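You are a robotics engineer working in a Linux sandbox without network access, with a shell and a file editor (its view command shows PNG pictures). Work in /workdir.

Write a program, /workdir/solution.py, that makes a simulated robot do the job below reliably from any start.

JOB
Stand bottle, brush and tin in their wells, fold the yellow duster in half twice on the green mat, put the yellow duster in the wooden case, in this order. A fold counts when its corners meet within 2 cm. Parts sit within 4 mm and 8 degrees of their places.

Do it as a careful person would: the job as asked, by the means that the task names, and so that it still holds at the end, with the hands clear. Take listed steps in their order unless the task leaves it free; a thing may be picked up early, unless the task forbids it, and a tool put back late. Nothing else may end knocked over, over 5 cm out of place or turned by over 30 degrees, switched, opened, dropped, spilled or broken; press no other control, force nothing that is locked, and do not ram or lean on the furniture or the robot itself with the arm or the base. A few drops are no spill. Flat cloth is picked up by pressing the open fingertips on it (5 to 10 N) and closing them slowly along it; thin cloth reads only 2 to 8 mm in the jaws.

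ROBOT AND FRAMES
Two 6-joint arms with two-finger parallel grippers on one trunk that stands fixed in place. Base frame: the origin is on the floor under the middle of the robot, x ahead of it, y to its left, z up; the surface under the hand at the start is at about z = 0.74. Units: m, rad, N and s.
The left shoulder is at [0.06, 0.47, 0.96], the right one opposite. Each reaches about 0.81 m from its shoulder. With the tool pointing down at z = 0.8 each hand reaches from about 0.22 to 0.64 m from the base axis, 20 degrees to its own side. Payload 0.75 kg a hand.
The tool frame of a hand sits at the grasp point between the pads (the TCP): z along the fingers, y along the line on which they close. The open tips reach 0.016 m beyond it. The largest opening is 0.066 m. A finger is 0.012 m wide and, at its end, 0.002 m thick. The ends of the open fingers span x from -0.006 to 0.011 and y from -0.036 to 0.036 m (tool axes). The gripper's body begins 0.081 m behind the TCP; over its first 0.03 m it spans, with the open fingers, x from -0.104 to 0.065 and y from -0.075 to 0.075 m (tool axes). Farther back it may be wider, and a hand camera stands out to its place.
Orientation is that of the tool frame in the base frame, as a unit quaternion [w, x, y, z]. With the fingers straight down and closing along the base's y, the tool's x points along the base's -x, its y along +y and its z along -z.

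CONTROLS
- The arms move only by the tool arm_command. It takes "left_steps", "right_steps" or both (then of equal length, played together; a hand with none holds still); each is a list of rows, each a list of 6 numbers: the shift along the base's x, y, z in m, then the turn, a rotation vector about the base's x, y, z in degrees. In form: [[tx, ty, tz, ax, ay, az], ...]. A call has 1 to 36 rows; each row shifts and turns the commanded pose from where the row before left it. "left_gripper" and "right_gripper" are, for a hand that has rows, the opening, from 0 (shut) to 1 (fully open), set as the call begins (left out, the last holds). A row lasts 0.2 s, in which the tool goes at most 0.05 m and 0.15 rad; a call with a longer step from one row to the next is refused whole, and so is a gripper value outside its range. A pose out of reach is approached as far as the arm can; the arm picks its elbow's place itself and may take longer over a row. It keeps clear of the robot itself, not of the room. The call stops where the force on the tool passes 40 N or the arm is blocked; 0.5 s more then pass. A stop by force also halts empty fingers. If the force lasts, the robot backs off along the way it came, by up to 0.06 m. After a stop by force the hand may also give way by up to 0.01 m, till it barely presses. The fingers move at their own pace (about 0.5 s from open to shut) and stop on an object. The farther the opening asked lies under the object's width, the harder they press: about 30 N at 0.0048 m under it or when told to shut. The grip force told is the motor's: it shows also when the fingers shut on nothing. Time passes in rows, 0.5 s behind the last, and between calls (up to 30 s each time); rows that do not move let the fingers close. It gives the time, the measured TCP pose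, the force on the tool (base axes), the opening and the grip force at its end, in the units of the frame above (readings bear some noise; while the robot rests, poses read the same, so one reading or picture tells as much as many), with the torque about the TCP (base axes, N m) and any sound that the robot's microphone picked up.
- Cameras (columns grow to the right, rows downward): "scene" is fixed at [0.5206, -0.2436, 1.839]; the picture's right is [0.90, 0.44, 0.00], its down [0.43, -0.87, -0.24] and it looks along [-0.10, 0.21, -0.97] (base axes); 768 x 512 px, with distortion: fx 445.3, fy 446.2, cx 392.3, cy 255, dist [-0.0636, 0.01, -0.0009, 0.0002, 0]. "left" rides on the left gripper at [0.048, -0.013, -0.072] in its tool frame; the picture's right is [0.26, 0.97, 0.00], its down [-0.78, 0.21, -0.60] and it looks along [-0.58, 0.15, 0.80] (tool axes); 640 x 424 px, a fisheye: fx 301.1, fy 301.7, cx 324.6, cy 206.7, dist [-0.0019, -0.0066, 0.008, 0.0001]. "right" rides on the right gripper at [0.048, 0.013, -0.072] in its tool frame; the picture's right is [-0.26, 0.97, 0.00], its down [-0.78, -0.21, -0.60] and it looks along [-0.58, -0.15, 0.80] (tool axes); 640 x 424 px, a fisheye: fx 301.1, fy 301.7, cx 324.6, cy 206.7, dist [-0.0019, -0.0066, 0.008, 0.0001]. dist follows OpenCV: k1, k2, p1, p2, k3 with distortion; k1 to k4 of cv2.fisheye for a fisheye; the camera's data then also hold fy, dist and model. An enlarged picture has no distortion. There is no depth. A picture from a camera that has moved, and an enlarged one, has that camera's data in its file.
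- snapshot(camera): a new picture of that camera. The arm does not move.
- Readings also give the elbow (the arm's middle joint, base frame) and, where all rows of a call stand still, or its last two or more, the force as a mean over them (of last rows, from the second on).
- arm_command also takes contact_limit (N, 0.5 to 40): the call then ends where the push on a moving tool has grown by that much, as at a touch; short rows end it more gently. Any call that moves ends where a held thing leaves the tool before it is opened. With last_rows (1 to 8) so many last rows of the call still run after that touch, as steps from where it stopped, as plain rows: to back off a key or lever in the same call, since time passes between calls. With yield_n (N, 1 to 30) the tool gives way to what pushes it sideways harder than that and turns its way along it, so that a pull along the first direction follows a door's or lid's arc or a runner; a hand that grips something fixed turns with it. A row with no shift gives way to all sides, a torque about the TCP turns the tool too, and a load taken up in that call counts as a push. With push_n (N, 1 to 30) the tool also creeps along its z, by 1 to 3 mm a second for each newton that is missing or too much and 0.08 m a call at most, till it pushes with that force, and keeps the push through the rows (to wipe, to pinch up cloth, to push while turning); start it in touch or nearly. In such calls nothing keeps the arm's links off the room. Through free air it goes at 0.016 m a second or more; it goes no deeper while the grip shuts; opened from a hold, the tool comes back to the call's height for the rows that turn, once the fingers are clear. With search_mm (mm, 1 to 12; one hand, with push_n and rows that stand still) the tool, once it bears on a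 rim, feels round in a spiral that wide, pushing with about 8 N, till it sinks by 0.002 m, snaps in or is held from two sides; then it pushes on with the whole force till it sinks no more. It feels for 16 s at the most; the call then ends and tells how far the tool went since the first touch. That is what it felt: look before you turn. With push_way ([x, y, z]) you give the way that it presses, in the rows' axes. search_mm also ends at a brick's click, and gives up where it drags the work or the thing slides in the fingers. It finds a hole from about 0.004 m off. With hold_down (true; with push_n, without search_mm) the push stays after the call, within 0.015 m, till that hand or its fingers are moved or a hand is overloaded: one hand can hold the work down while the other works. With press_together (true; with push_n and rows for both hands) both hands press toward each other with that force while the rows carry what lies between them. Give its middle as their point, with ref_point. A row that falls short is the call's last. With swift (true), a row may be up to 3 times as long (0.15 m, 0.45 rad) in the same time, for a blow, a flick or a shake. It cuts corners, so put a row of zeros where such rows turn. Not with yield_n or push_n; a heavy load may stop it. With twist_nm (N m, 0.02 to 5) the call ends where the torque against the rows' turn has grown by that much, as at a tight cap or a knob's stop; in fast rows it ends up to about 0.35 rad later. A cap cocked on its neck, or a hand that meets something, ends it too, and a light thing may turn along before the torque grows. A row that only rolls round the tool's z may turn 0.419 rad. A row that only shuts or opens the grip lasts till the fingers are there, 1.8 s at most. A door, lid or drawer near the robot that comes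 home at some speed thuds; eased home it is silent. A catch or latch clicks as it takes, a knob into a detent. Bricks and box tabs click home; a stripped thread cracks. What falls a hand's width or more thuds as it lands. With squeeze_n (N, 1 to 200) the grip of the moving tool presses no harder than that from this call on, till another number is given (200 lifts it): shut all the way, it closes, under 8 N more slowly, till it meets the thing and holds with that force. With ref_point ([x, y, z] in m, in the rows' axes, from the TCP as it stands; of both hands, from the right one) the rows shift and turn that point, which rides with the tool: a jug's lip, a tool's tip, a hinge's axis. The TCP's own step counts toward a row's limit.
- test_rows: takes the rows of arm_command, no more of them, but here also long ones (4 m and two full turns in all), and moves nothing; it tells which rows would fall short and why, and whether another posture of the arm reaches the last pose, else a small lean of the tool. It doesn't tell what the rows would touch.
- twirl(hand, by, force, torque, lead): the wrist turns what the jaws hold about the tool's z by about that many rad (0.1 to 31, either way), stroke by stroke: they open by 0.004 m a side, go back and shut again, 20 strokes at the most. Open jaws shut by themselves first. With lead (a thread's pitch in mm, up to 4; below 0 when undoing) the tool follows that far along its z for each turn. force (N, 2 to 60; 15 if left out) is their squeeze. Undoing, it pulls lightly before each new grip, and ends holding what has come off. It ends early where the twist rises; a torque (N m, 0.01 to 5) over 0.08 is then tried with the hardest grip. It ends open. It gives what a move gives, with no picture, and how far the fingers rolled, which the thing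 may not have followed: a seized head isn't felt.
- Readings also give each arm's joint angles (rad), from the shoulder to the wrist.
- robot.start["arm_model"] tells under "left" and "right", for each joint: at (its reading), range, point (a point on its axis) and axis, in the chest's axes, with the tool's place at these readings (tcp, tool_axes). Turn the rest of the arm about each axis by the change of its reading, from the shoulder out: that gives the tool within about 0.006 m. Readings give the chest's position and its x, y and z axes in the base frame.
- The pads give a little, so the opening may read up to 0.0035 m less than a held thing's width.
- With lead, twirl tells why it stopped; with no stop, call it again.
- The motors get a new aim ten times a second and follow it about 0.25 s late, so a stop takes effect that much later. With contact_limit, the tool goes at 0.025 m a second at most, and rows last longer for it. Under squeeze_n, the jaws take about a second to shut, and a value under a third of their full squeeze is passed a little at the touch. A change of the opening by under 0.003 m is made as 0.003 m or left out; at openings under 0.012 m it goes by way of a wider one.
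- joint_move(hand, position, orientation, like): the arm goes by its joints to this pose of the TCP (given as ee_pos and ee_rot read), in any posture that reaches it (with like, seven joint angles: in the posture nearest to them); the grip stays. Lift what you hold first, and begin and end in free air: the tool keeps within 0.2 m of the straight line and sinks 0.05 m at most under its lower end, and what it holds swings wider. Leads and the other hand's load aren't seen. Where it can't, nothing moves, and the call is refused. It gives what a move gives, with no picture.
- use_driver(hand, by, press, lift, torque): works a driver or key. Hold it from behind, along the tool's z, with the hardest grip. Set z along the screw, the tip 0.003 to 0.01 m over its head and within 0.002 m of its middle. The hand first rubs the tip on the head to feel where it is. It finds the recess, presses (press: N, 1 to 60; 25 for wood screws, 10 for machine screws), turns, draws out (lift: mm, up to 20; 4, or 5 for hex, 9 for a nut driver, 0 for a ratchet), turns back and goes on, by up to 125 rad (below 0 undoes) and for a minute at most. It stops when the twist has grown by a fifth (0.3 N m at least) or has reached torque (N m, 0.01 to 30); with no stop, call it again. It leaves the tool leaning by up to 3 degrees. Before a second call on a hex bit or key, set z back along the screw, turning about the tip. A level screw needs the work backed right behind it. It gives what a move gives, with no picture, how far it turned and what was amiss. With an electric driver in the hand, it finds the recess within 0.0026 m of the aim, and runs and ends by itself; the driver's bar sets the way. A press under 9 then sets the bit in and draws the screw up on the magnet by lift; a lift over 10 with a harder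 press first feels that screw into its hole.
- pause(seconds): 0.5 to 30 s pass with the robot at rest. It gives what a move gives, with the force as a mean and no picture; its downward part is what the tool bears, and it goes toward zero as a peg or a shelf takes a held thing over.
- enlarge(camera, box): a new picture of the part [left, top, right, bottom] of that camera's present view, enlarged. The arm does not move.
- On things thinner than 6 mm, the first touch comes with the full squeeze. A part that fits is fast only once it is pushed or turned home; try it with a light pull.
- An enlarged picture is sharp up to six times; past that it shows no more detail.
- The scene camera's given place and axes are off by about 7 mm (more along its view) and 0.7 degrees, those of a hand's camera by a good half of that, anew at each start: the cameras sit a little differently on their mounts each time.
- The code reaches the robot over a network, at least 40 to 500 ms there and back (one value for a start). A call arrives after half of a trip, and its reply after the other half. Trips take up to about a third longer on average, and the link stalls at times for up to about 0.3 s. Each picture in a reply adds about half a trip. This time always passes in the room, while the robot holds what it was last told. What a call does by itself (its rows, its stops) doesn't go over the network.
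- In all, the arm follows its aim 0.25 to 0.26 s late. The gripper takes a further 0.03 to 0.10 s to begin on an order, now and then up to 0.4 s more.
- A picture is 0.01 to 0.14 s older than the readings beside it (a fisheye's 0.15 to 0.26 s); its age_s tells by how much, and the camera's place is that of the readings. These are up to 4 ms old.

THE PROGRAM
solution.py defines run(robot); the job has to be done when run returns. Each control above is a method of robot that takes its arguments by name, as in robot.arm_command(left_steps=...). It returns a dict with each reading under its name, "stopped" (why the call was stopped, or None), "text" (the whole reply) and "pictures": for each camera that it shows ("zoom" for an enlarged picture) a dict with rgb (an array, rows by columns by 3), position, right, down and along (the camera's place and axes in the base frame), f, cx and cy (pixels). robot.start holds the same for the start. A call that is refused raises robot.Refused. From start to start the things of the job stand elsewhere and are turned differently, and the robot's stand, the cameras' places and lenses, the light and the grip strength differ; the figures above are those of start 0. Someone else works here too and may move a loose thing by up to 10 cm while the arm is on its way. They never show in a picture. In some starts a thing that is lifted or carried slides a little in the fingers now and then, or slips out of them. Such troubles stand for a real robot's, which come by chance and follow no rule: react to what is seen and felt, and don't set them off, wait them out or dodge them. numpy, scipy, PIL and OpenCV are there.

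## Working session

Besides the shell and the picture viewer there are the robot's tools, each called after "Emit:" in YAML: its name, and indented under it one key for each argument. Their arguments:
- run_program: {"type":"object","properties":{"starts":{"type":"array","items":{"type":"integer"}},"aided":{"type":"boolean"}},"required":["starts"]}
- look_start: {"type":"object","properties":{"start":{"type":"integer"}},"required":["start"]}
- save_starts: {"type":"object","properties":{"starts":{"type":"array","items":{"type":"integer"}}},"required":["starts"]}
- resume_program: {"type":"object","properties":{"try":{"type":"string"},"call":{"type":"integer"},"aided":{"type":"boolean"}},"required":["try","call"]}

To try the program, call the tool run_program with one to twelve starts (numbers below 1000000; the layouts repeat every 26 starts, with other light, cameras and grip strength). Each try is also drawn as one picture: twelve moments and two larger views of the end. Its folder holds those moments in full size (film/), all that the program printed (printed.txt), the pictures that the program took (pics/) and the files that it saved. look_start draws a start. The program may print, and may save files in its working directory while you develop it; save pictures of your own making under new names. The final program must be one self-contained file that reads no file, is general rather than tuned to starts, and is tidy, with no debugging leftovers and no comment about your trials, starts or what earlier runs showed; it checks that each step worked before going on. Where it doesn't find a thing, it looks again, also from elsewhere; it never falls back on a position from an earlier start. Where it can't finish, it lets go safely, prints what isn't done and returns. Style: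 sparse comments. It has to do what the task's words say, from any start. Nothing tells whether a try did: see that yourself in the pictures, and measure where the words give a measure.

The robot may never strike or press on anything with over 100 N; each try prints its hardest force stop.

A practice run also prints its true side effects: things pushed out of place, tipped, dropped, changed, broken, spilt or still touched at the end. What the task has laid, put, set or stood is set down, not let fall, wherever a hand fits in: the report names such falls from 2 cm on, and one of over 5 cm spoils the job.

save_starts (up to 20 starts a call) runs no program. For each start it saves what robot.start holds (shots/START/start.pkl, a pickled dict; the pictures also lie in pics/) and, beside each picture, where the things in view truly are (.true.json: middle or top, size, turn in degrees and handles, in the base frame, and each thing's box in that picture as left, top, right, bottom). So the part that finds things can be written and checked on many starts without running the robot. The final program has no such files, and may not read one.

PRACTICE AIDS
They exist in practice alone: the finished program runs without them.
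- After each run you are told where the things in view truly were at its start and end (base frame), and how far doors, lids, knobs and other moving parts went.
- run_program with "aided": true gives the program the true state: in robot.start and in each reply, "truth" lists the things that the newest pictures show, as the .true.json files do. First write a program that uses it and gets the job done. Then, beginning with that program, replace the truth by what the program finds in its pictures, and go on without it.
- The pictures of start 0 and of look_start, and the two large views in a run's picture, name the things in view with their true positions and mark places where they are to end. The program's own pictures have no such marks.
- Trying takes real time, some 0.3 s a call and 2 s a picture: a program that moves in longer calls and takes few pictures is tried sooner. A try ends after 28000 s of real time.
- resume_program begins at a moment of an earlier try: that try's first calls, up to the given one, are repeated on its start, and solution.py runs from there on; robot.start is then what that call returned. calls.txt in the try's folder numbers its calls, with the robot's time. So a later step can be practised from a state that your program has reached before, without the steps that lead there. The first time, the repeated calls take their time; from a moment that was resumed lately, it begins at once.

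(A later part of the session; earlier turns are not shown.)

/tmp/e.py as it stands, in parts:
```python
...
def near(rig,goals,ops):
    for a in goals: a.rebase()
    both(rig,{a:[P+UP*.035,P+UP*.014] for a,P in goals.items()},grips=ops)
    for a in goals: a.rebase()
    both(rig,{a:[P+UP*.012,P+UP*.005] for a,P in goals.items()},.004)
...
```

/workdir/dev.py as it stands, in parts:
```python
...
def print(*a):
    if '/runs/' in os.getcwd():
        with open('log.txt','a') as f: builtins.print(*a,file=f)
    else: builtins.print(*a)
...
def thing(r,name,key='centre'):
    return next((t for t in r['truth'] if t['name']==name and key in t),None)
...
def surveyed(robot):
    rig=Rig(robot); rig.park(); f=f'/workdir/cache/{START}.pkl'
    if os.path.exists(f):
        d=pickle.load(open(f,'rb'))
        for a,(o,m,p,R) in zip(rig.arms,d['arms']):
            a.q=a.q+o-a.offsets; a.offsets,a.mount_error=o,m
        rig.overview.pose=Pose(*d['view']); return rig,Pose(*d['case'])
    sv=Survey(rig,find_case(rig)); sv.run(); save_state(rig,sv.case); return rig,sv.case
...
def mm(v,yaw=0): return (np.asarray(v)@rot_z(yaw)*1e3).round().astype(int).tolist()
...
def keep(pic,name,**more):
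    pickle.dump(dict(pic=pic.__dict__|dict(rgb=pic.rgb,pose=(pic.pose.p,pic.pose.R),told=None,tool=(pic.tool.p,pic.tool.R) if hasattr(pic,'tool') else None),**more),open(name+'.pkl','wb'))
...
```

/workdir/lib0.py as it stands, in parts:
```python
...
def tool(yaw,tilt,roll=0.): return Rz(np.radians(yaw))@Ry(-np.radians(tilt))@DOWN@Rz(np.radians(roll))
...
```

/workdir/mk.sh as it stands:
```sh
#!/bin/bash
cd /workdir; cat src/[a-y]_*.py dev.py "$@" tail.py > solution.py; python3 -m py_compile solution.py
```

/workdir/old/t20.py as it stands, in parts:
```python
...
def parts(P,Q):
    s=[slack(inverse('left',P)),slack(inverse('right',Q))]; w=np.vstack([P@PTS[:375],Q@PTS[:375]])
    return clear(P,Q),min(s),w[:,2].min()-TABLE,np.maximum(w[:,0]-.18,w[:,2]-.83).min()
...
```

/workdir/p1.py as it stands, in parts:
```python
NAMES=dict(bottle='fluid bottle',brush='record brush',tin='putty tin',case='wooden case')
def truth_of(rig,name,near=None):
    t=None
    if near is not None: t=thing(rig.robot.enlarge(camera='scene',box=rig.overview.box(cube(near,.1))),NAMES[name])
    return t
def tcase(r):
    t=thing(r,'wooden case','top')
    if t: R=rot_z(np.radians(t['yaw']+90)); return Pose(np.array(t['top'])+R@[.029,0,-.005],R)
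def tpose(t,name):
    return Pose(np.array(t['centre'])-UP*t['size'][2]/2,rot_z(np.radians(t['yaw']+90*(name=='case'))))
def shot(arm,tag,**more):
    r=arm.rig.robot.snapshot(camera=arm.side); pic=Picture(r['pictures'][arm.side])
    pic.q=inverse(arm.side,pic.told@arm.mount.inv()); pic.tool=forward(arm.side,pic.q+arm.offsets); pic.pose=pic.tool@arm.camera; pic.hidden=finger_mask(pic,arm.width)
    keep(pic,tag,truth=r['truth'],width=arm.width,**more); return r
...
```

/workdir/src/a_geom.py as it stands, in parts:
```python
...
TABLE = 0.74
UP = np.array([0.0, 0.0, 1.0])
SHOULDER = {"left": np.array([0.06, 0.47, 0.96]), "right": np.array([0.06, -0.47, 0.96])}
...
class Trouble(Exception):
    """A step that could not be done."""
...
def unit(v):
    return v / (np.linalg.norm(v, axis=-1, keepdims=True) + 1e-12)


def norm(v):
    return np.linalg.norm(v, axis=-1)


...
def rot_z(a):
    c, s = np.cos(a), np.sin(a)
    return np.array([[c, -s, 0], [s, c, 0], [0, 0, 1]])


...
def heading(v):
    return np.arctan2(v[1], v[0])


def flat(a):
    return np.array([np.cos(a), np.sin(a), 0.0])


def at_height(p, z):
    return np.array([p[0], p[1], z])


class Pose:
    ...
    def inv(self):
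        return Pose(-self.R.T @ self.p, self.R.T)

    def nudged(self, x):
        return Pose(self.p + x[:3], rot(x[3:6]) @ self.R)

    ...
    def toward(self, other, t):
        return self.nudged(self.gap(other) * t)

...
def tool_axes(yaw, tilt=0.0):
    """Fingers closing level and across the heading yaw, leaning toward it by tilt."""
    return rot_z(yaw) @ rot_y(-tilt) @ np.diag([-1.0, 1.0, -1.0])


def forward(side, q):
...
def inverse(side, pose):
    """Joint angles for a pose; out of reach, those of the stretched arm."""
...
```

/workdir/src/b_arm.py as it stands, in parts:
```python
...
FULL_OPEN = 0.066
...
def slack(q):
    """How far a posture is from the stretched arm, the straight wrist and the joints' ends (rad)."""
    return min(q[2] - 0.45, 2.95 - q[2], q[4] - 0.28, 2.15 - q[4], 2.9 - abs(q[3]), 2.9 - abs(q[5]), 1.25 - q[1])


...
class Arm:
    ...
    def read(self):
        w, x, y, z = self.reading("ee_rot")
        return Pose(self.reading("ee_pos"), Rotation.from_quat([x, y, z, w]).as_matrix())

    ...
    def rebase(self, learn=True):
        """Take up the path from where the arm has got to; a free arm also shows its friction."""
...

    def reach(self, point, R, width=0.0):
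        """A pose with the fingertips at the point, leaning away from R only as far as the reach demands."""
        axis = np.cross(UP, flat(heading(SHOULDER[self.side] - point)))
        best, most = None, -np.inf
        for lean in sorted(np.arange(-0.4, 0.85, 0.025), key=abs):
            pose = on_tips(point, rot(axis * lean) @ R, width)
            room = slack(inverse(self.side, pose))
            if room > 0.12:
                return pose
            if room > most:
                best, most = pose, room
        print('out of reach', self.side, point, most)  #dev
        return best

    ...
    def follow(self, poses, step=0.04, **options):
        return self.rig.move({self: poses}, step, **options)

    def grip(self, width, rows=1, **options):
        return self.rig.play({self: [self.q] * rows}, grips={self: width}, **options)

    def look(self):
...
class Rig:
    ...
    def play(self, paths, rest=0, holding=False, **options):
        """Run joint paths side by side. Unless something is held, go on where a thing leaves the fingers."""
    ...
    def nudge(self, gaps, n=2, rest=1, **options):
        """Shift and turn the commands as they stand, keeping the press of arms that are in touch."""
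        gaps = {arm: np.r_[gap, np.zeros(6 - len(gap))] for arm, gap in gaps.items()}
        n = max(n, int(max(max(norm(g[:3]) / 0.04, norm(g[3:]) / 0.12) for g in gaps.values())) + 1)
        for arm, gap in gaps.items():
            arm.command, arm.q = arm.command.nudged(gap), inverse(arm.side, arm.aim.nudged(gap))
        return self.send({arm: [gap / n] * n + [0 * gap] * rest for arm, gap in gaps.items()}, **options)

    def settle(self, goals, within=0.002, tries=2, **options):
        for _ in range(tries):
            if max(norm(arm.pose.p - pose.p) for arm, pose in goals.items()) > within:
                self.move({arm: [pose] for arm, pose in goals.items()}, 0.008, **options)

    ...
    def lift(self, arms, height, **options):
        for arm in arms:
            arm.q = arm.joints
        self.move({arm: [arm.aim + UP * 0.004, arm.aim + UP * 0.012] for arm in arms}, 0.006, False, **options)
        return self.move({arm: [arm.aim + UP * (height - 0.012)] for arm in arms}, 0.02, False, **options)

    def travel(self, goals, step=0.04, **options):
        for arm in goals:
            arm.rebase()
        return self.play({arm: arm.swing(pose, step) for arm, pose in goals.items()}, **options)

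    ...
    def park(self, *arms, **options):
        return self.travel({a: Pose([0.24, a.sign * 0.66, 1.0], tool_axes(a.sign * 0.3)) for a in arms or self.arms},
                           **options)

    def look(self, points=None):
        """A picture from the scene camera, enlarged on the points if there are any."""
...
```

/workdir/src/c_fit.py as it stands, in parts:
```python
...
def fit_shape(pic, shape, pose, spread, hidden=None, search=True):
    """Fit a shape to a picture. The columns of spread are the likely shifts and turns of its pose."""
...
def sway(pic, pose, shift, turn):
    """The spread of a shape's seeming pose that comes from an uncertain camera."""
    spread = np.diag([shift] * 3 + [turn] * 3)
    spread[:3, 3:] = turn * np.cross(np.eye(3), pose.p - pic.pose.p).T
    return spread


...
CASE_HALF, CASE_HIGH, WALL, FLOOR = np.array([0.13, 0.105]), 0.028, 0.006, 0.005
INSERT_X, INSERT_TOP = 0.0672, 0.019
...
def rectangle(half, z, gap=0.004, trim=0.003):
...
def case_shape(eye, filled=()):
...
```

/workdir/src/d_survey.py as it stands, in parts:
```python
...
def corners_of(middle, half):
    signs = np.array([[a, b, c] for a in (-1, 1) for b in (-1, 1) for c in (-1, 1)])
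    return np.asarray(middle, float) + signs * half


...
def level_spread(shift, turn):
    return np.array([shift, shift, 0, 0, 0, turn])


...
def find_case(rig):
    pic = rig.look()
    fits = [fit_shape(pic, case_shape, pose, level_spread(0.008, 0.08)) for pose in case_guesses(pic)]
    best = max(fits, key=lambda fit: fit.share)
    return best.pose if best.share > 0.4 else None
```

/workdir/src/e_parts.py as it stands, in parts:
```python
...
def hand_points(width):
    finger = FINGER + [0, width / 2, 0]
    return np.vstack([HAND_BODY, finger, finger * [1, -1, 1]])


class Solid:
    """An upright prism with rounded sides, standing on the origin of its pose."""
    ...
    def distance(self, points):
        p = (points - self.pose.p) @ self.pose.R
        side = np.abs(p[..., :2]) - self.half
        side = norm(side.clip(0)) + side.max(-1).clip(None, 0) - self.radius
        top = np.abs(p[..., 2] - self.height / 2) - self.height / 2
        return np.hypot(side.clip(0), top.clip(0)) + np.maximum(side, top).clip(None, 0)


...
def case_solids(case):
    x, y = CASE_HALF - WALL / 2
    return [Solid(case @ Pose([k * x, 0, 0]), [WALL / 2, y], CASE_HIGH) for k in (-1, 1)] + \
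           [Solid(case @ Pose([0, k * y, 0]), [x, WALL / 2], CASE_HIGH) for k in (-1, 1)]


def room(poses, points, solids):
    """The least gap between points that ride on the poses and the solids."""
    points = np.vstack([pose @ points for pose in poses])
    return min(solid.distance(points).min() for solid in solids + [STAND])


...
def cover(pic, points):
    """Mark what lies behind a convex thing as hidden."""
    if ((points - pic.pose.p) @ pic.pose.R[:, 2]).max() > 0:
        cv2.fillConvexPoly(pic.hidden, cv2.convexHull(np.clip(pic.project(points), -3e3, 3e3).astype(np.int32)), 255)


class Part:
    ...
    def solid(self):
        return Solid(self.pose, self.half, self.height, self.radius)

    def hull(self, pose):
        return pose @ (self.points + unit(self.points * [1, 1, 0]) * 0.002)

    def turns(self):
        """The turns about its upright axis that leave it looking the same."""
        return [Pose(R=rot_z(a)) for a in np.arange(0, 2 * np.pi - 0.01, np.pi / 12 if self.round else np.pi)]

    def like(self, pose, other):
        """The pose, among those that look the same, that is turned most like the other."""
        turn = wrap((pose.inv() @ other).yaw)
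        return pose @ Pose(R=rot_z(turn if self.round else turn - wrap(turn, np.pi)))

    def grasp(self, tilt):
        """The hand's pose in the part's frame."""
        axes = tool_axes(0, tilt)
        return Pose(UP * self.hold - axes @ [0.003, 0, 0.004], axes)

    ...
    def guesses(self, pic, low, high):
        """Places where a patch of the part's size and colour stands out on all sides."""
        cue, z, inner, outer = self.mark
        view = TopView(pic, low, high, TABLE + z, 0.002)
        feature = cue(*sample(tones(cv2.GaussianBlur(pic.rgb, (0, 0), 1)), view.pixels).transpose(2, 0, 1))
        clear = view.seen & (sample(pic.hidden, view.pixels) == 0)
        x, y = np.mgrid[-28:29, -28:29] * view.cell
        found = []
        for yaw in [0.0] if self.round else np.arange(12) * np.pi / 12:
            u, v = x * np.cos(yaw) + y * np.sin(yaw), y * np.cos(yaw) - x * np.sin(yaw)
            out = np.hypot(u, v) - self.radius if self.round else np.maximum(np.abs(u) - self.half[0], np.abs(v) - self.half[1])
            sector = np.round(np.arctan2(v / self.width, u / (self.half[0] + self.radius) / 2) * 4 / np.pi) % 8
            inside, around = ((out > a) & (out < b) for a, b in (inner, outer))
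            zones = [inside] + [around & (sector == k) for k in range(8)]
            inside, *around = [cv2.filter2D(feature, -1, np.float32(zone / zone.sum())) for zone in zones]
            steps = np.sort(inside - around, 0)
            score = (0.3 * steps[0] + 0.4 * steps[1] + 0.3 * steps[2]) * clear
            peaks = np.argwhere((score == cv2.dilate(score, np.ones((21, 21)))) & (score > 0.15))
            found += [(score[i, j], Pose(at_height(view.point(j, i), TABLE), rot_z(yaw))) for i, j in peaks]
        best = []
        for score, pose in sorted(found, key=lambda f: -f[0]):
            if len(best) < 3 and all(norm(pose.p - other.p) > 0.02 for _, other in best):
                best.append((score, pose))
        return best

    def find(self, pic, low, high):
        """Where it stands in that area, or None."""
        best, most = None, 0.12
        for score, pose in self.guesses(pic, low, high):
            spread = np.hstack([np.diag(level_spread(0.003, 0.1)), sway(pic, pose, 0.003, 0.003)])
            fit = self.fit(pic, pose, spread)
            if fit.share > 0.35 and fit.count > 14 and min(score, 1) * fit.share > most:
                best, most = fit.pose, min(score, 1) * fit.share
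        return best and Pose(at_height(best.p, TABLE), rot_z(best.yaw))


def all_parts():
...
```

View /workdir/v/a.png

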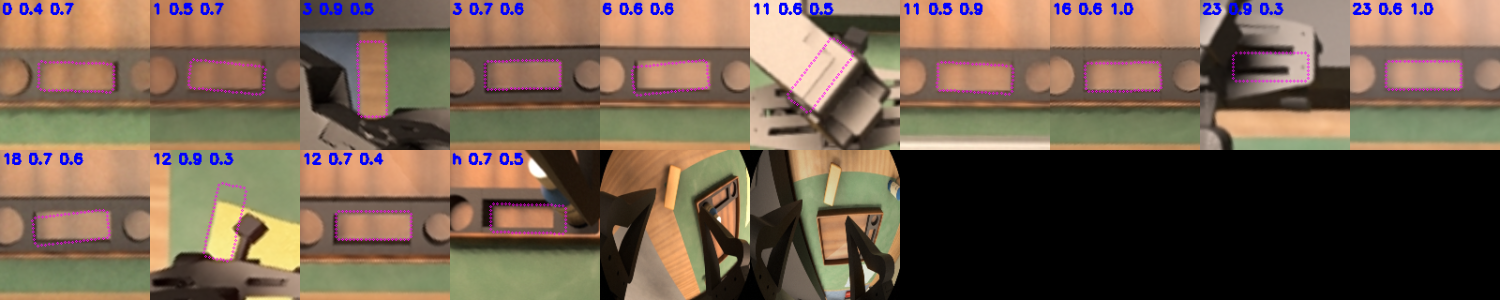

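```bash
cd /workdir; sed -i 's/(score > 0.15))/(score > 0.07))/; s/best, most = None, 0.12/best, most = None, 0.05/' src/e_parts.py
cat > src/g_wells.py <<'E'


# ---------------------------------------------------------------- the case and its wells

AREA = np.array([[0.17, -0.3, TABLE], [0.82, 0.66, TABLE]])
CASE_BOX = corners_of([0, 0, CASE_HIGH / 2], np.r_[CASE_HALF, CASE_HIGH / 2])
HIGH = TABLE + 0.165


class Slipped(Trouble):
    pass


class Bench:
    """Where the case and the parts are, and how the left hand moves them."""

    def __init__(self, rig, case):
        self.rig, self.arm, self.case, self.parts = rig, rig.left, case, all_parts()
        self.cloth = []

    def solids(self, but=None):
        return case_solids(self.case) + [p.solid for p in self.parts if p is not but and p.pose is not None]

    def set_case(self, pose):
        self.case = Pose(at_height(pose.p, TABLE), rot_z(pose.yaw))
        for part in self.parts:
            if part.seated:
                part.pose = self.case @ part.well

    def fit_case(self, pic, guess, spread, held=None):
        filled = [part for part in self.parts if part.seated or part is held]
        for part in filled:
            cover(pic, part.hull(guess @ part.well) if part.seated else part.hull(part.pose))
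        return fit_shape(pic, lambda eye: case_shape(eye, [p.name for p in filled if p.seated]), guess, spread, pic.hidden)

    def see_case(self, guess=None):
        """Find the case again from above."""
        self.rig.park()
        for _ in range(3):
            guess = guess or self.case
            pic = self.rig.look(guess @ corners_of([0, 0, 0.015], [0.17, 0.145, 0.015]))
            fit = self.fit_case(pic, guess, level_spread(0.012, 0.06))
            print('case %.2f' % fit.share, mm(fit.pose.p - guess.p)[:2], '%.1f' % np.degrees(fit.pose.yaw))  #dev
            if fit.share > 0.45:
                return self.set_case(fit.pose)
            guess = find_case(self.rig)
        raise Trouble("the case is not in sight")

    def locate(self, parts):
        """Find loose parts from above; failing that, with the hand's camera from several places."""
        rig, arm = self.rig, self.arm
        rig.park()
        for part in parts:
            part.pose = None
        views = [None] + [(x, y) for y in (0.25, 0.45, 0.05) for x in (0.3, 0.52)]
        for view in views:
            if view is None:
                pic, (low, high) = rig.look(corners_of(AREA.mean(0), (AREA[1] - AREA[0]) / 2)), AREA
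            else:
                point = np.array([*view, TABLE + 0.2])
                rig.travel({arm: arm.reach(point, tool_axes(heading(point - SHOULDER[arm.side])))},
                           grips={arm: FULL_OPEN}, rest=1)
                pic, low, high = arm.look(), np.maximum(point - 0.2, AREA[0]), np.minimum(point + 0.25, AREA[1])
            keep(pic, f'locate{view}')  #dev
            cover(pic, self.case @ CASE_BOX)
            for part in self.parts:
                if part.pose is not None:
                    cover(pic, part.hull(part.pose))
                elif part in parts:
                    part.pose = part.find(pic, low, high)
                    print('found', part.name, view, part.pose and mm(part.pose.p)[:2])  #dev
            if all(part.pose is not None for part in parts):
                return
        raise Trouble("not found: " + ", ".join(part.name for part in parts if part.pose is None))

    def ease(self, poses, width, solids):
        """Over 1 where the poses are well in reach and leave the hand room."""
        free = min(slack(inverse(self.arm.side, pose)) for pose in poses)
        return free - 1 if free < 0 else min(free / 0.15, room(poses, hand_points(width), solids) / 0.008, 1.5)

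    def plan(self, part, goal):
        """One grasp that suits both places: the part's pose at each, and the hand's on it."""
        solids, plans = self.solids(part), []
        for tilt in np.radians([0, 8, 16, 24, 32, 40, -8, -16]):
            hand, ends = part.grasp(tilt), []
            for place, width in ((part.pose, part.width + 0.02), (goal, part.width + 0.002)):
                options = []
                for turn in part.turns():
                    pose = place @ turn @ hand
                    way = UP if place is goal else -pose.R[:, 2]
                    ease = self.ease([pose + way * d for d in (0, 0.02, 0.05)], width, solids)
                    options.append((ease - 0.08 * abs(inverse(self.arm.side, pose)[5]), place @ turn))
                ends.append(max(options, key=lambda option: option[0]))
            eases = sorted(ease for ease, _ in ends)
            plans.append((eases[0] + 0.3 * eases[1] - 0.8 * abs(tilt), eases[0], ends[0][1], ends[1][1], hand))
        best = max(plans, key=lambda plan: plan[0])
        print(part.name, 'plan %.2f tilt %.0f' % (best[1], np.degrees(np.arcsin(best[4].R[0, 2]))), round(np.degrees(best[2].yaw)), round(np.degrees(best[3].yaw)))  #dev
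        return best[1:]

    def sight(self, part, near, shift):
        """The standing part as the hand's camera sees it, or None."""
        pic = self.arm.look()
        fit = part.fit(pic, near, np.hstack([np.diag(level_spread(shift, 8 * shift)), sway(pic, near, 0.003, 0.006)]))
        self.n = getattr(self, 'n', 0) + 1; keep(pic, f'{part.name}{self.n:02d}_see', near=(near.p, near.R))  #dev
        print('see %.2f' % fit.share, mm(fit.pose.p - near.p, near.yaw))  #dev
        if fit.share < 0.45 or fit.count < 20:
            return None
        middle = fit.pose @ (UP * part.hold)
        return Pose(middle - UP * part.hold, near.R if part.round else rot_z(fit.pose.yaw))

    def take(self, part, goal):
        """Pick the part up. Returns its pose at the goal and the hand's pose on it."""
        rig, arm = self.rig, self.arm
        opening = min(part.width + 0.024, FULL_OPEN)
        for _ in range(5):
            _, place, to, hand = self.plan(part, goal)
            back = -(place @ hand).R[:, 2]
            above = back * (HIGH - (place @ hand).p[2]) / back[2]
            rig.travel({arm: place @ hand + above}, grips={arm: FULL_OPEN}, rest=1)
            seen = self.sight(part, place, 0.007)
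            if seen is not None and norm(seen.p - place.p) < 0.025:
                place = Pose(at_height(seen.p, TABLE), seen.R)
                arm.follow([place @ hand + back * (part.height + 0.035 - part.hold)], 0.025, rest=1)
                seen = self.sight(part, place, 0.003)
            if seen is not None and norm(seen.p - place.p) < 0.015:
                place = seen
                arm.follow([place @ hand + back * (part.height + 0.025 - part.hold), place @ hand], 0.012,
                           grips={arm: opening}, rest=1)
                place = self.sight(part, place, 0.001) or place
                rig.settle({arm: place @ hand}, 0.003, 1)
                arm.grip(0, 5)
                print('shut %.1f' % (arm.width * 1e3), mm(arm.pose.p - (place @ hand).p, place.yaw))  #dev
                if -0.005 < arm.width - part.width < 0.002:
                    shift = (place.inv() @ arm.pose.p - hand.p) * [1, 0, 1]
                    return to, hand + shift
                arm.grip(opening, 3)
            arm.follow([arm.aim + back * (HIGH - arm.aim.p[2]) / back[2]], 0.02)
            self.locate([part])
        raise Trouble(f"the {part.name} could not be picked up")

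    def glide(self, poses, step, **options):
        """Straight lines for the hand, which turns the way its joints allow."""
        arm, path = self.arm, []
        arm.rebase()
        start, q = arm.aim.p, arm.q
        for pose in poses:
            goal = inverse(arm.side, pose)
            n = int(max(norm(pose.p - start) / step, np.abs(goal - q).max() / 0.13)) + 1
            path += [inverse(arm.side, Pose(start + (pose.p - start) * t, forward(arm.side, q + (goal - q) * t).R))
                     for t in np.linspace(0, 1, n + 1)[1:]]
            start, q = pose.p, goal
        return self.rig.play({arm: path}, **options)

    def check_hold(self, part):
        if self.arm.width < part.width - 0.008:
            raise Slipped(f"the {part.name} slipped out of the hand")

    def carry(self, part, to, hand, least):
        """Bring the part over its goal on the lowest way that has room."""
        arm, start, end, solids = self.arm, self.arm.pose, to @ hand, self.solids(part)
        points = np.vstack([hand_points(part.width), hand.inv() @ part.points])
        a, b = (inverse(arm.side, pose) for pose in (start, end))
        turned = forward(arm.side, (a + b) / 2).R
        ways = []
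        for height in np.arange(least, 0.125, 0.02):
            z = TABLE + hand.p[2] + height
            for aside in (0, 0.06, -0.06, 0.11, -0.11):
                via = (start.p + end.p) / 2 + np.cross(UP, unit(end.p - start.p)) * aside
                way = [Pose(at_height(p, z), R) for p, R in ((start.p, start.R), (via, turned), (end.p, end.R))]
                if slack(inverse(arm.side, way[1])) > 0.02 or not aside:
                    gap = room([p.toward(q, t) for p, q in zip(way, way[1:]) for t in np.linspace(0.1, 0.9, 9)], points, solids)
                    ways.append((min(gap, 0.013) - 0.05 * height - 0.005 * abs(aside), way))
        way = max(ways, key=lambda option: option[0])[1]
        self.rig.lift([arm], way[0].p[2] - start.p[2], holding=True)
        self.check_hold(part)
        self.glide(way[1:], 0.025, holding=True, rest=1)
        print('carried', mm(way[0].p - start.p)[2], '%.1f' % (arm.width * 1e3))  #dev
        self.check_hold(part)

    def in_hand(self, part, pic, hand):
        """The hand's pose on the held part: between the jaws it can only slide and swivel."""
        pose, (x, y, z) = pic.tool @ hand.inv(), pic.tool.R.T
        turn = lambda axis: np.r_[np.cross(axis, pose.p - pic.tool.p), axis]
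        spread = np.array([np.r_[x * 0.003, 0, 0, 0], np.r_[y * 0.0007, 0, 0, 0], np.r_[z * 0.004, 0, 0, 0],
                           turn(x) * 0.004, turn(y) * 0.06, turn(z) * 0.006]).T
        fit = part.fit(pic, pose, spread)
        self.share = fit.share  #dev
        return fit.pose.inv() @ pic.tool if fit.share > 0.45 else hand

    def release(self, part, gap):
        arm = self.arm
        arm.grip(part.width + gap, 4)
        arm.q = arm.joints
        arm.follow([arm.aim + UP * 0.004, arm.aim + UP * 0.025], 0.008, free=False)
        back = -arm.aim.R[:, 2]
        arm.follow([arm.aim + back * (part.height + 0.01 - part.hold)], 0.02, grips={arm: FULL_OPEN}, rest=1)

    def rise(self):
        self.arm.follow([Pose(at_height(self.arm.aim.p, max(HIGH, self.arm.aim.p[2])), self.arm.aim.R)])

    def put_aside(self, part, spot):
        arm = self.arm
        to, hand = self.take(part, Pose(spot))
        self.carry(part, to, hand, 0.02)
        hand = self.in_hand(part, arm.look(), hand)
        arm.follow([to @ hand + UP * 0.01, to @ hand - UP * 0.001], 0.008, holding=True, rest=1)
        self.release(part, 0.012)
        self.rise()
        part.pose = to

    def over_well(self, part, case, hand):
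        """From one picture: the case, the hand's pose on the part, and the hand's pose that would seat it."""
        pic = self.arm.look()
        self.n += 1; keep(pic, f'{part.name}{self.n:02d}_over', case=(case.p, case.R), hand=(hand.p, hand.R))  #dev
        hand = self.in_hand(part, pic, hand)
        part.pose = pic.tool @ hand.inv()
        well = case @ part.well
        spread = np.hstack([sway(pic, case, 0.003, 0.006), np.diag(level_spread(0.003, 0.01))])
        spread[:3, -1] = 0.02 * np.cross(UP, case.p - well.p)
        spread[5, -1] = 0.02
        fit = self.fit_case(pic, case, spread, part)
        self.info = '%.1f/%.1f/%d' % (self.share, fit.share, fit.count)  #dev
        if fit.share < 0.4 or fit.count < 25:
            return None, hand, None
        return fit.pose, hand, part.like(fit.pose @ part.well, part.pose) @ hand

    def insert(self, part):
        arm = self.arm
        to, hand = self.take(part, self.case @ part.well)
        self.carry(part, to, hand, 0.04)
        case, depth = self.case, INSERT_TOP - FLOOR
        out = flat(heading(to.p - SHOULDER[arm.side]))
        run_up = UP * 0.012 - out * 0.003 + np.cross(UP, out) * 0.002
        for bias in np.array([[0, 0, 0], [0, 0, 0], [1, 0, 0], [-1, 0, 0], [0, 1, 0], [0, -1, 0]]) * 0.0015:
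            aim = None
            for _ in range(6):
                self.check_hold(part)
                case, hand, seat = self.over_well(part, case, hand)
                if case is None:
                    raise Trouble("the case is not in sight of the hand")
                miss = arm.pose.gap(seat + bias + UP * (depth + 0.005))
                slip = (seat @ hand.inv()).p + bias - part.pose.p
                print('e', self.info, np.round(slip * 1e3, 1).tolist(), np.round(np.degrees(miss[3:]), 1).tolist(), check(self, part))  #dev
                if aim is not None and norm(slip[:2]) < 0.0008 and abs(miss[5]) < 0.015:
                    break
                if aim is None:
                    arm.rebase(learn=False)
                    aim = arm.aim
                aim = aim.nudged(miss)
                arm.follow([aim + run_up, aim], 0.006, free=False, holding=True, rest=1)
            arm.follow([aim + UP * (slip[2] - 0.001)], 0.005, free=False, holding=True, rest=2)
            left = arm.pose.p[2] - seat.p[2]
            print('left %.1f' % (left * 1e3), check(self, part))  #dev
            if left < 0.0045:
                break
            arm.follow([aim + run_up], 0.008, free=False, holding=True, rest=1)
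        self.release(part, 0.005)
        part.seated = True
        self.set_case(self.case)
        print('in', check(self, part))  #dev
        self.rise()

    def swept(self, goal, points):
        return np.min([Solid(self.case.toward(goal, t), CASE_HALF, 1).distance(points) for t in np.linspace(0, 1, 12)], 0)

    def in_the_way(self, goal):
        gaps = [(part, *(self.swept(g, part.pose @ part.points).min() for g in (goal, self.case)))
                for part in self.parts if not part.seated]
        return [part for part, gap, now in gaps if gap < min(0.03, now - 0.004)]

    def working_place(self):
        """A place for the case with all wells in easy reach and few parts in the way."""
        places = [Pose([x, y, TABLE]) for x in np.arange(0.36, self.case.p[0] + 0.02, 0.02)
                  for y in np.arange(self.case.p[1], 0.4, 0.02)]
        return min(places, key=lambda place: len(self.in_the_way(place)) + 2 * norm(place.p - self.case.p)
                   + 30 * max(0, norm((place @ self.parts[-1].well.p - SHOULDER[self.arm.side])[:2]) - 0.595))

    def free_spot(self, part, goal):
        spots = np.array([[x, y, TABLE] for x in np.arange(0.3, 0.56, 0.02) for y in np.arange(0.15, 0.6, 0.02)])
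        gap = np.min([self.swept(goal, spots)] + [p.solid.distance(spots) for p in self.parts if p is not part], 0)
        return spots[(norm(spots - part.pose.p) + 10 * (0.085 - gap).clip(0)).argmin()]

    def slide(self, goal):
        """Slide the case along the table by its wall."""
        rig, arm = self.rig, self.arm
        way, opening, options = unit(goal.p - self.case.p), 0.03, []
        loose = [p.solid for p in self.parts if not p.seated]
        inside = [p.solid for p in self.parts if p.seated] + self.cloth
        for point, along, _ in zip(*rectangle(CASE_HALF - WALL / 2, 0.014, 0.015, 0.025)):
            for facing_way in (along, -along) if point[0] < INSERT_X - 0.02 else ():
                poses = [arm.reach(place @ point, tool_axes(place.yaw + heading(facing_way)), quiet=True)
                         for place in (self.case.toward(goal, t) for t in np.linspace(0, 1, 6))]
                ease = min(self.ease(poses, opening, loose), self.ease(poses[:1], opening, inside))
                lever = abs(np.cross(self.case.R @ point, way)[2])
                lean = max(np.arccos(-pose.R[2, 2]) for pose in poses)
                options.append((min(ease, 1) - 6 * lever - 2 * lean - 0.05 * abs(inverse(arm.side, poses[0])[5]), poses))
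        poses = max(options, key=lambda option: option[0])[1]
        rig.travel({arm: Pose(at_height(poses[0].p, HIGH), poses[0].R)}, grips={arm: FULL_OPEN})
        arm.follow([poses[0] + UP * 0.06], rest=1)
        pic = arm.look()
        fit = self.fit_case(pic, self.case, sway(pic, self.case, 0.005, 0.012))
        print('wall %.2f' % fit.share, mm((fit.pose @ self.case.inv() @ poses[0]).p - poses[0].p), mm(self.case.inv() @ poses[0].p)[:2])  #dev
        if fit.share < 0.4:
            self.rise()
            return self.see_case()
        shift = fit.pose @ (self.case.inv() @ poses[0].p) - poses[0].p
        poses = [pose + shift * [1, 1, 0] for pose in poses]
        arm.follow([poses[0] + UP * 0.03, poses[0]], 0.015, grips={arm: opening}, rest=1)
        arm.grip(0, 4)
        if 0.002 < arm.width < 0.011:
            arm.follow(poses[1:], 0.012, free=False, rest=1)
            for _ in range(2):
                rig.nudge({arm: (poses[-1].p - arm.pose.p) * [1, 1, 0]})
        moved = arm.pose.p - poses[0].p
        arm.grip(0.02, 3)
        rig.lift([arm], 0.04)
        self.rise()
        self.see_case(Pose(self.case.p + moved * [1, 1, 0], goal.R))
E
python3 - <<'E'
s=open('/workdir/src/b_arm.py').read()
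s=s.replace("def reach(self, point, R, width=0.0):","def reach(self, point, R, width=0.0, quiet=False):").replace("        print('out of reach', self.side, point, most)  #dev","        quiet or print('out of reach', self.side, point, most)  #dev")
open('/workdir/src/b_arm.py','w').write(s)
s=open('/workdir/p1.py').read(); head=s[:s.index('def shot')]
head=head.replace(head[head.index('def truth_of'):head.index('def tcase')],'')
open('/workdir/dev.py','a').write(head+'''def check(b,part):
    r=b.rig.robot.snapshot(camera='left')
    if 'truth' not in r: return ''
    t,c=thing(r,NAMES[part.name]),tcase(r)
    return 'T%s%d'%(mm((c@part.well).p-tpose(t,part.name).p),t['tilt']) if t and c else 'T?'
''')
E
cat > p2.py <<'E'
def run(robot):
    rig,case=surveyed(robot); b=Bench(rig,case); b.see_case(); b.locate(b.parts)
    goal=b.working_place(); print('work',mm(goal.p)[:2])
    def retry(f,p):
        for _ in range(3):
            try: return f()
            except Slipped as e:
                print('SLIPPED',check(b,p)); b.arm.grip(.066,2); b.rise(); b.locate([p])
    for p in b.in_the_way(goal): retry(lambda:b.put_aside(p,b.free_spot(p,goal)),p)
    b.slide(goal)
    for p in b.parts: retry(lambda:b.insert(p),p)
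    rig.park()
E
./mk.sh p2.py
```

```text
(no output)
```

Emit:
run_program:
  starts: [0,8,24]
  aided: true

```text
start 0: the program ran to its end; ended at 60 s after 32 calls; force stops 0; side effects: rc bottle is still touched; picture: runs/041_start0/film.png
truly, at the start (base frame, m): fluid bottle middle [0.514, 0.292, 0.782], turned -84.0 degrees; record brush middle [0.303, 0.301, 0.759], turned 68.0 degrees; putty tin middle [0.591, 0.306, 0.757], turned -131.0 degrees; yellow duster middle [0.525, -0.204, 0.74], its own corners [[0.407, -0.043, 0.741], [0.382, -0.331, 0.741], [0.634, -0.359, 0.741], [0.659, -0.071, 0.743]], 100% lying open; green mat top [0.435, -0.03, 0.74], turned 90.0 degrees; wooden case top [0.496, 0.11, 0.745], turned -90.0 degrees; wooden case middle [0.525, 0.11, 0.755], turned -90.0 degrees
truly, at the end (base frame, m): fluid bottle middle [0.454, 0.181, 0.839], turned -114.0 degrees; record brush middle [0.303, 0.301, 0.759], turned 68.0 degrees; putty tin middle [0.591, 0.306, 0.757], turned -131.0 degrees; yellow duster middle [0.525, -0.204, 0.74], its own corners [[0.407, -0.043, 0.741], [0.382, -0.331, 0.741], [0.634, -0.359, 0.741], [0.659, -0.071, 0.743]], 100% lying open; green mat top [0.435, -0.03, 0.74], turned 90.0 degrees; wooden case top [0.324, 0.107, 0.745], turned -91.0 degrees; wooden case middle [0.353, 0.107, 0.755], turned -91.0 degrees; switch spacer middle [0.475, -0.668, 0.807], turned -90.0 degrees; switch spacer middle [0.475, -0.732, 0.807], turned -90.0 degrees; green wafer middle [0.475, -0.7, 0.795], turned -90.0 degrees; switch spacer middle [0.475, -0.668, 0.783], turned -90.0 degrees; selector base middle [0.475, -0.7, 0.8], turned -90.0 degrees; scrap tray middle [0.49, -0.5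, 0.752], turned -90.0 degrees; new wafer middle [0.45, -0.895, 0.765], turned -90.0 degrees

start 8: the program ran to its end; ended at 268 s after 257 calls; force stops 0; side effects: none; picture: runs/041_start8/film.png
truly, at the start (base frame, m): fluid bottle middle [0.702, 0.256, 0.782], turned 22.0 degrees; record brush middle [0.578, 0.409, 0.759], turned -168.0 degrees; putty tin middle [0.467, 0.426, 0.757], turned 88.0 degrees; yellow duster middle [0.501, -0.119, 0.74], its own corners [[0.337, -0.006, 0.741], [0.408, -0.287, 0.741], [0.655, -0.23, 0.741], [0.584, 0.051, 0.743]], 100% lying open; green mat top [0.435, 0.07, 0.74], turned 90.0 degrees; wooden case top [0.496, 0.21, 0.745], turned -90.0 degrees; wooden case middle [0.525, 0.21, 0.755], turned -90.0 degrees
truly, at the end (base frame, m): fluid bottle middle [0.549, 0.304, 0.787], turned -98.0 degrees; record brush middle [0.546, 0.231, 0.771], turned 91.0 degrees; putty tin middle [0.547, 0.158, 0.762], turned 34.0 degrees; yellow duster middle [0.501, -0.119, 0.74], its own corners [[0.337, -0.006, 0.741], [0.408, -0.287, 0.741], [0.655, -0.23, 0.741], [0.584, 0.051, 0.743]], 100% lying open; green mat top [0.435, 0.07, 0.74], turned 90.0 degrees; wooden case top [0.42, 0.232, 0.745], turned -91.0 degrees; switch spacer middle [0.475, -0.632, 0.807], turned -90.0 degrees; green wafer middle [0.475, -0.6, 0.795], turned -90.0 degrees; switch spacer middle [0.475, -0.632, 0.783], turned -90.0 degrees; selector base middle [0.475, -0.6, 0.8], turned -90.0 degrees; new wafer middle [0.45, -0.795, 0.765], turned -90.0 degrees; scale plate middle [0.545, -0.795, 0.764], turned -90.0 degrees; parking board middle [0.55, -0.795, 0.751], turned -90.0 degrees; scrap tray middle [0.49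, -0.4, 0.752], turned -90.0 degrees

start 24: the program ran to its end; ended at 497 s after 368 calls; force stops 0; side effects: none; picture: runs/041_start24/film.png
truly, at the start (base frame, m): fluid bottle middle [0.459, 0.168, 0.782], turned -23.0 degrees; record brush middle [0.287, 0.098, 0.759], turned 39.0 degrees; putty tin middle [0.569, 0.225, 0.757], turned 11.0 degrees; yellow duster middle [0.531, -0.314, 0.74], its own corners [[0.424, -0.145, 0.741], [0.379, -0.431, 0.741], [0.629, -0.476, 0.741], [0.674, -0.19, 0.743]], 100% lying open; green mat top [0.435, -0.13, 0.74], turned 90.0 degrees; wooden case top [0.496, 0.01, 0.745], turned -90.0 degrees; wooden case middle [0.525, 0.01, 0.755], turned -90.0 degrees
truly, at the end (base frame, m): fluid bottle middle [0.45, 0.178, 0.787], turned 54.0 degrees; record brush middle [0.451, 0.117, 0.772], turned -88.0 degrees; putty tin middle [0.454, 0.034, 0.762], turned -148.0 degrees; yellow duster middle [0.531, -0.314, 0.74], its own corners [[0.424, -0.145, 0.741], [0.379, -0.431, 0.741], [0.629, -0.476, 0.741], [0.674, -0.19, 0.743]], 100% lying open; green mat top [0.435, -0.13, 0.74], turned 90.0 degrees; wooden case top [0.325, 0.103, 0.745], turned -89.0 degrees; switch spacer middle [0.475, -0.768, 0.807], turned -90.0 degrees; switch spacer middle [0.475, -0.768, 0.783], turned -90.0 degrees; green wafer middle [0.475, -0.8, 0.795], turned -90.0 degrees; switch spacer middle [0.475, -0.832, 0.807], turned -90.0 degrees; scrap tray middle [0.49, -0.6, 0.752], turned -90.0 degrees; selector base middle [0.475, -0.8, 0.8], turned -90.0 degrees
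```

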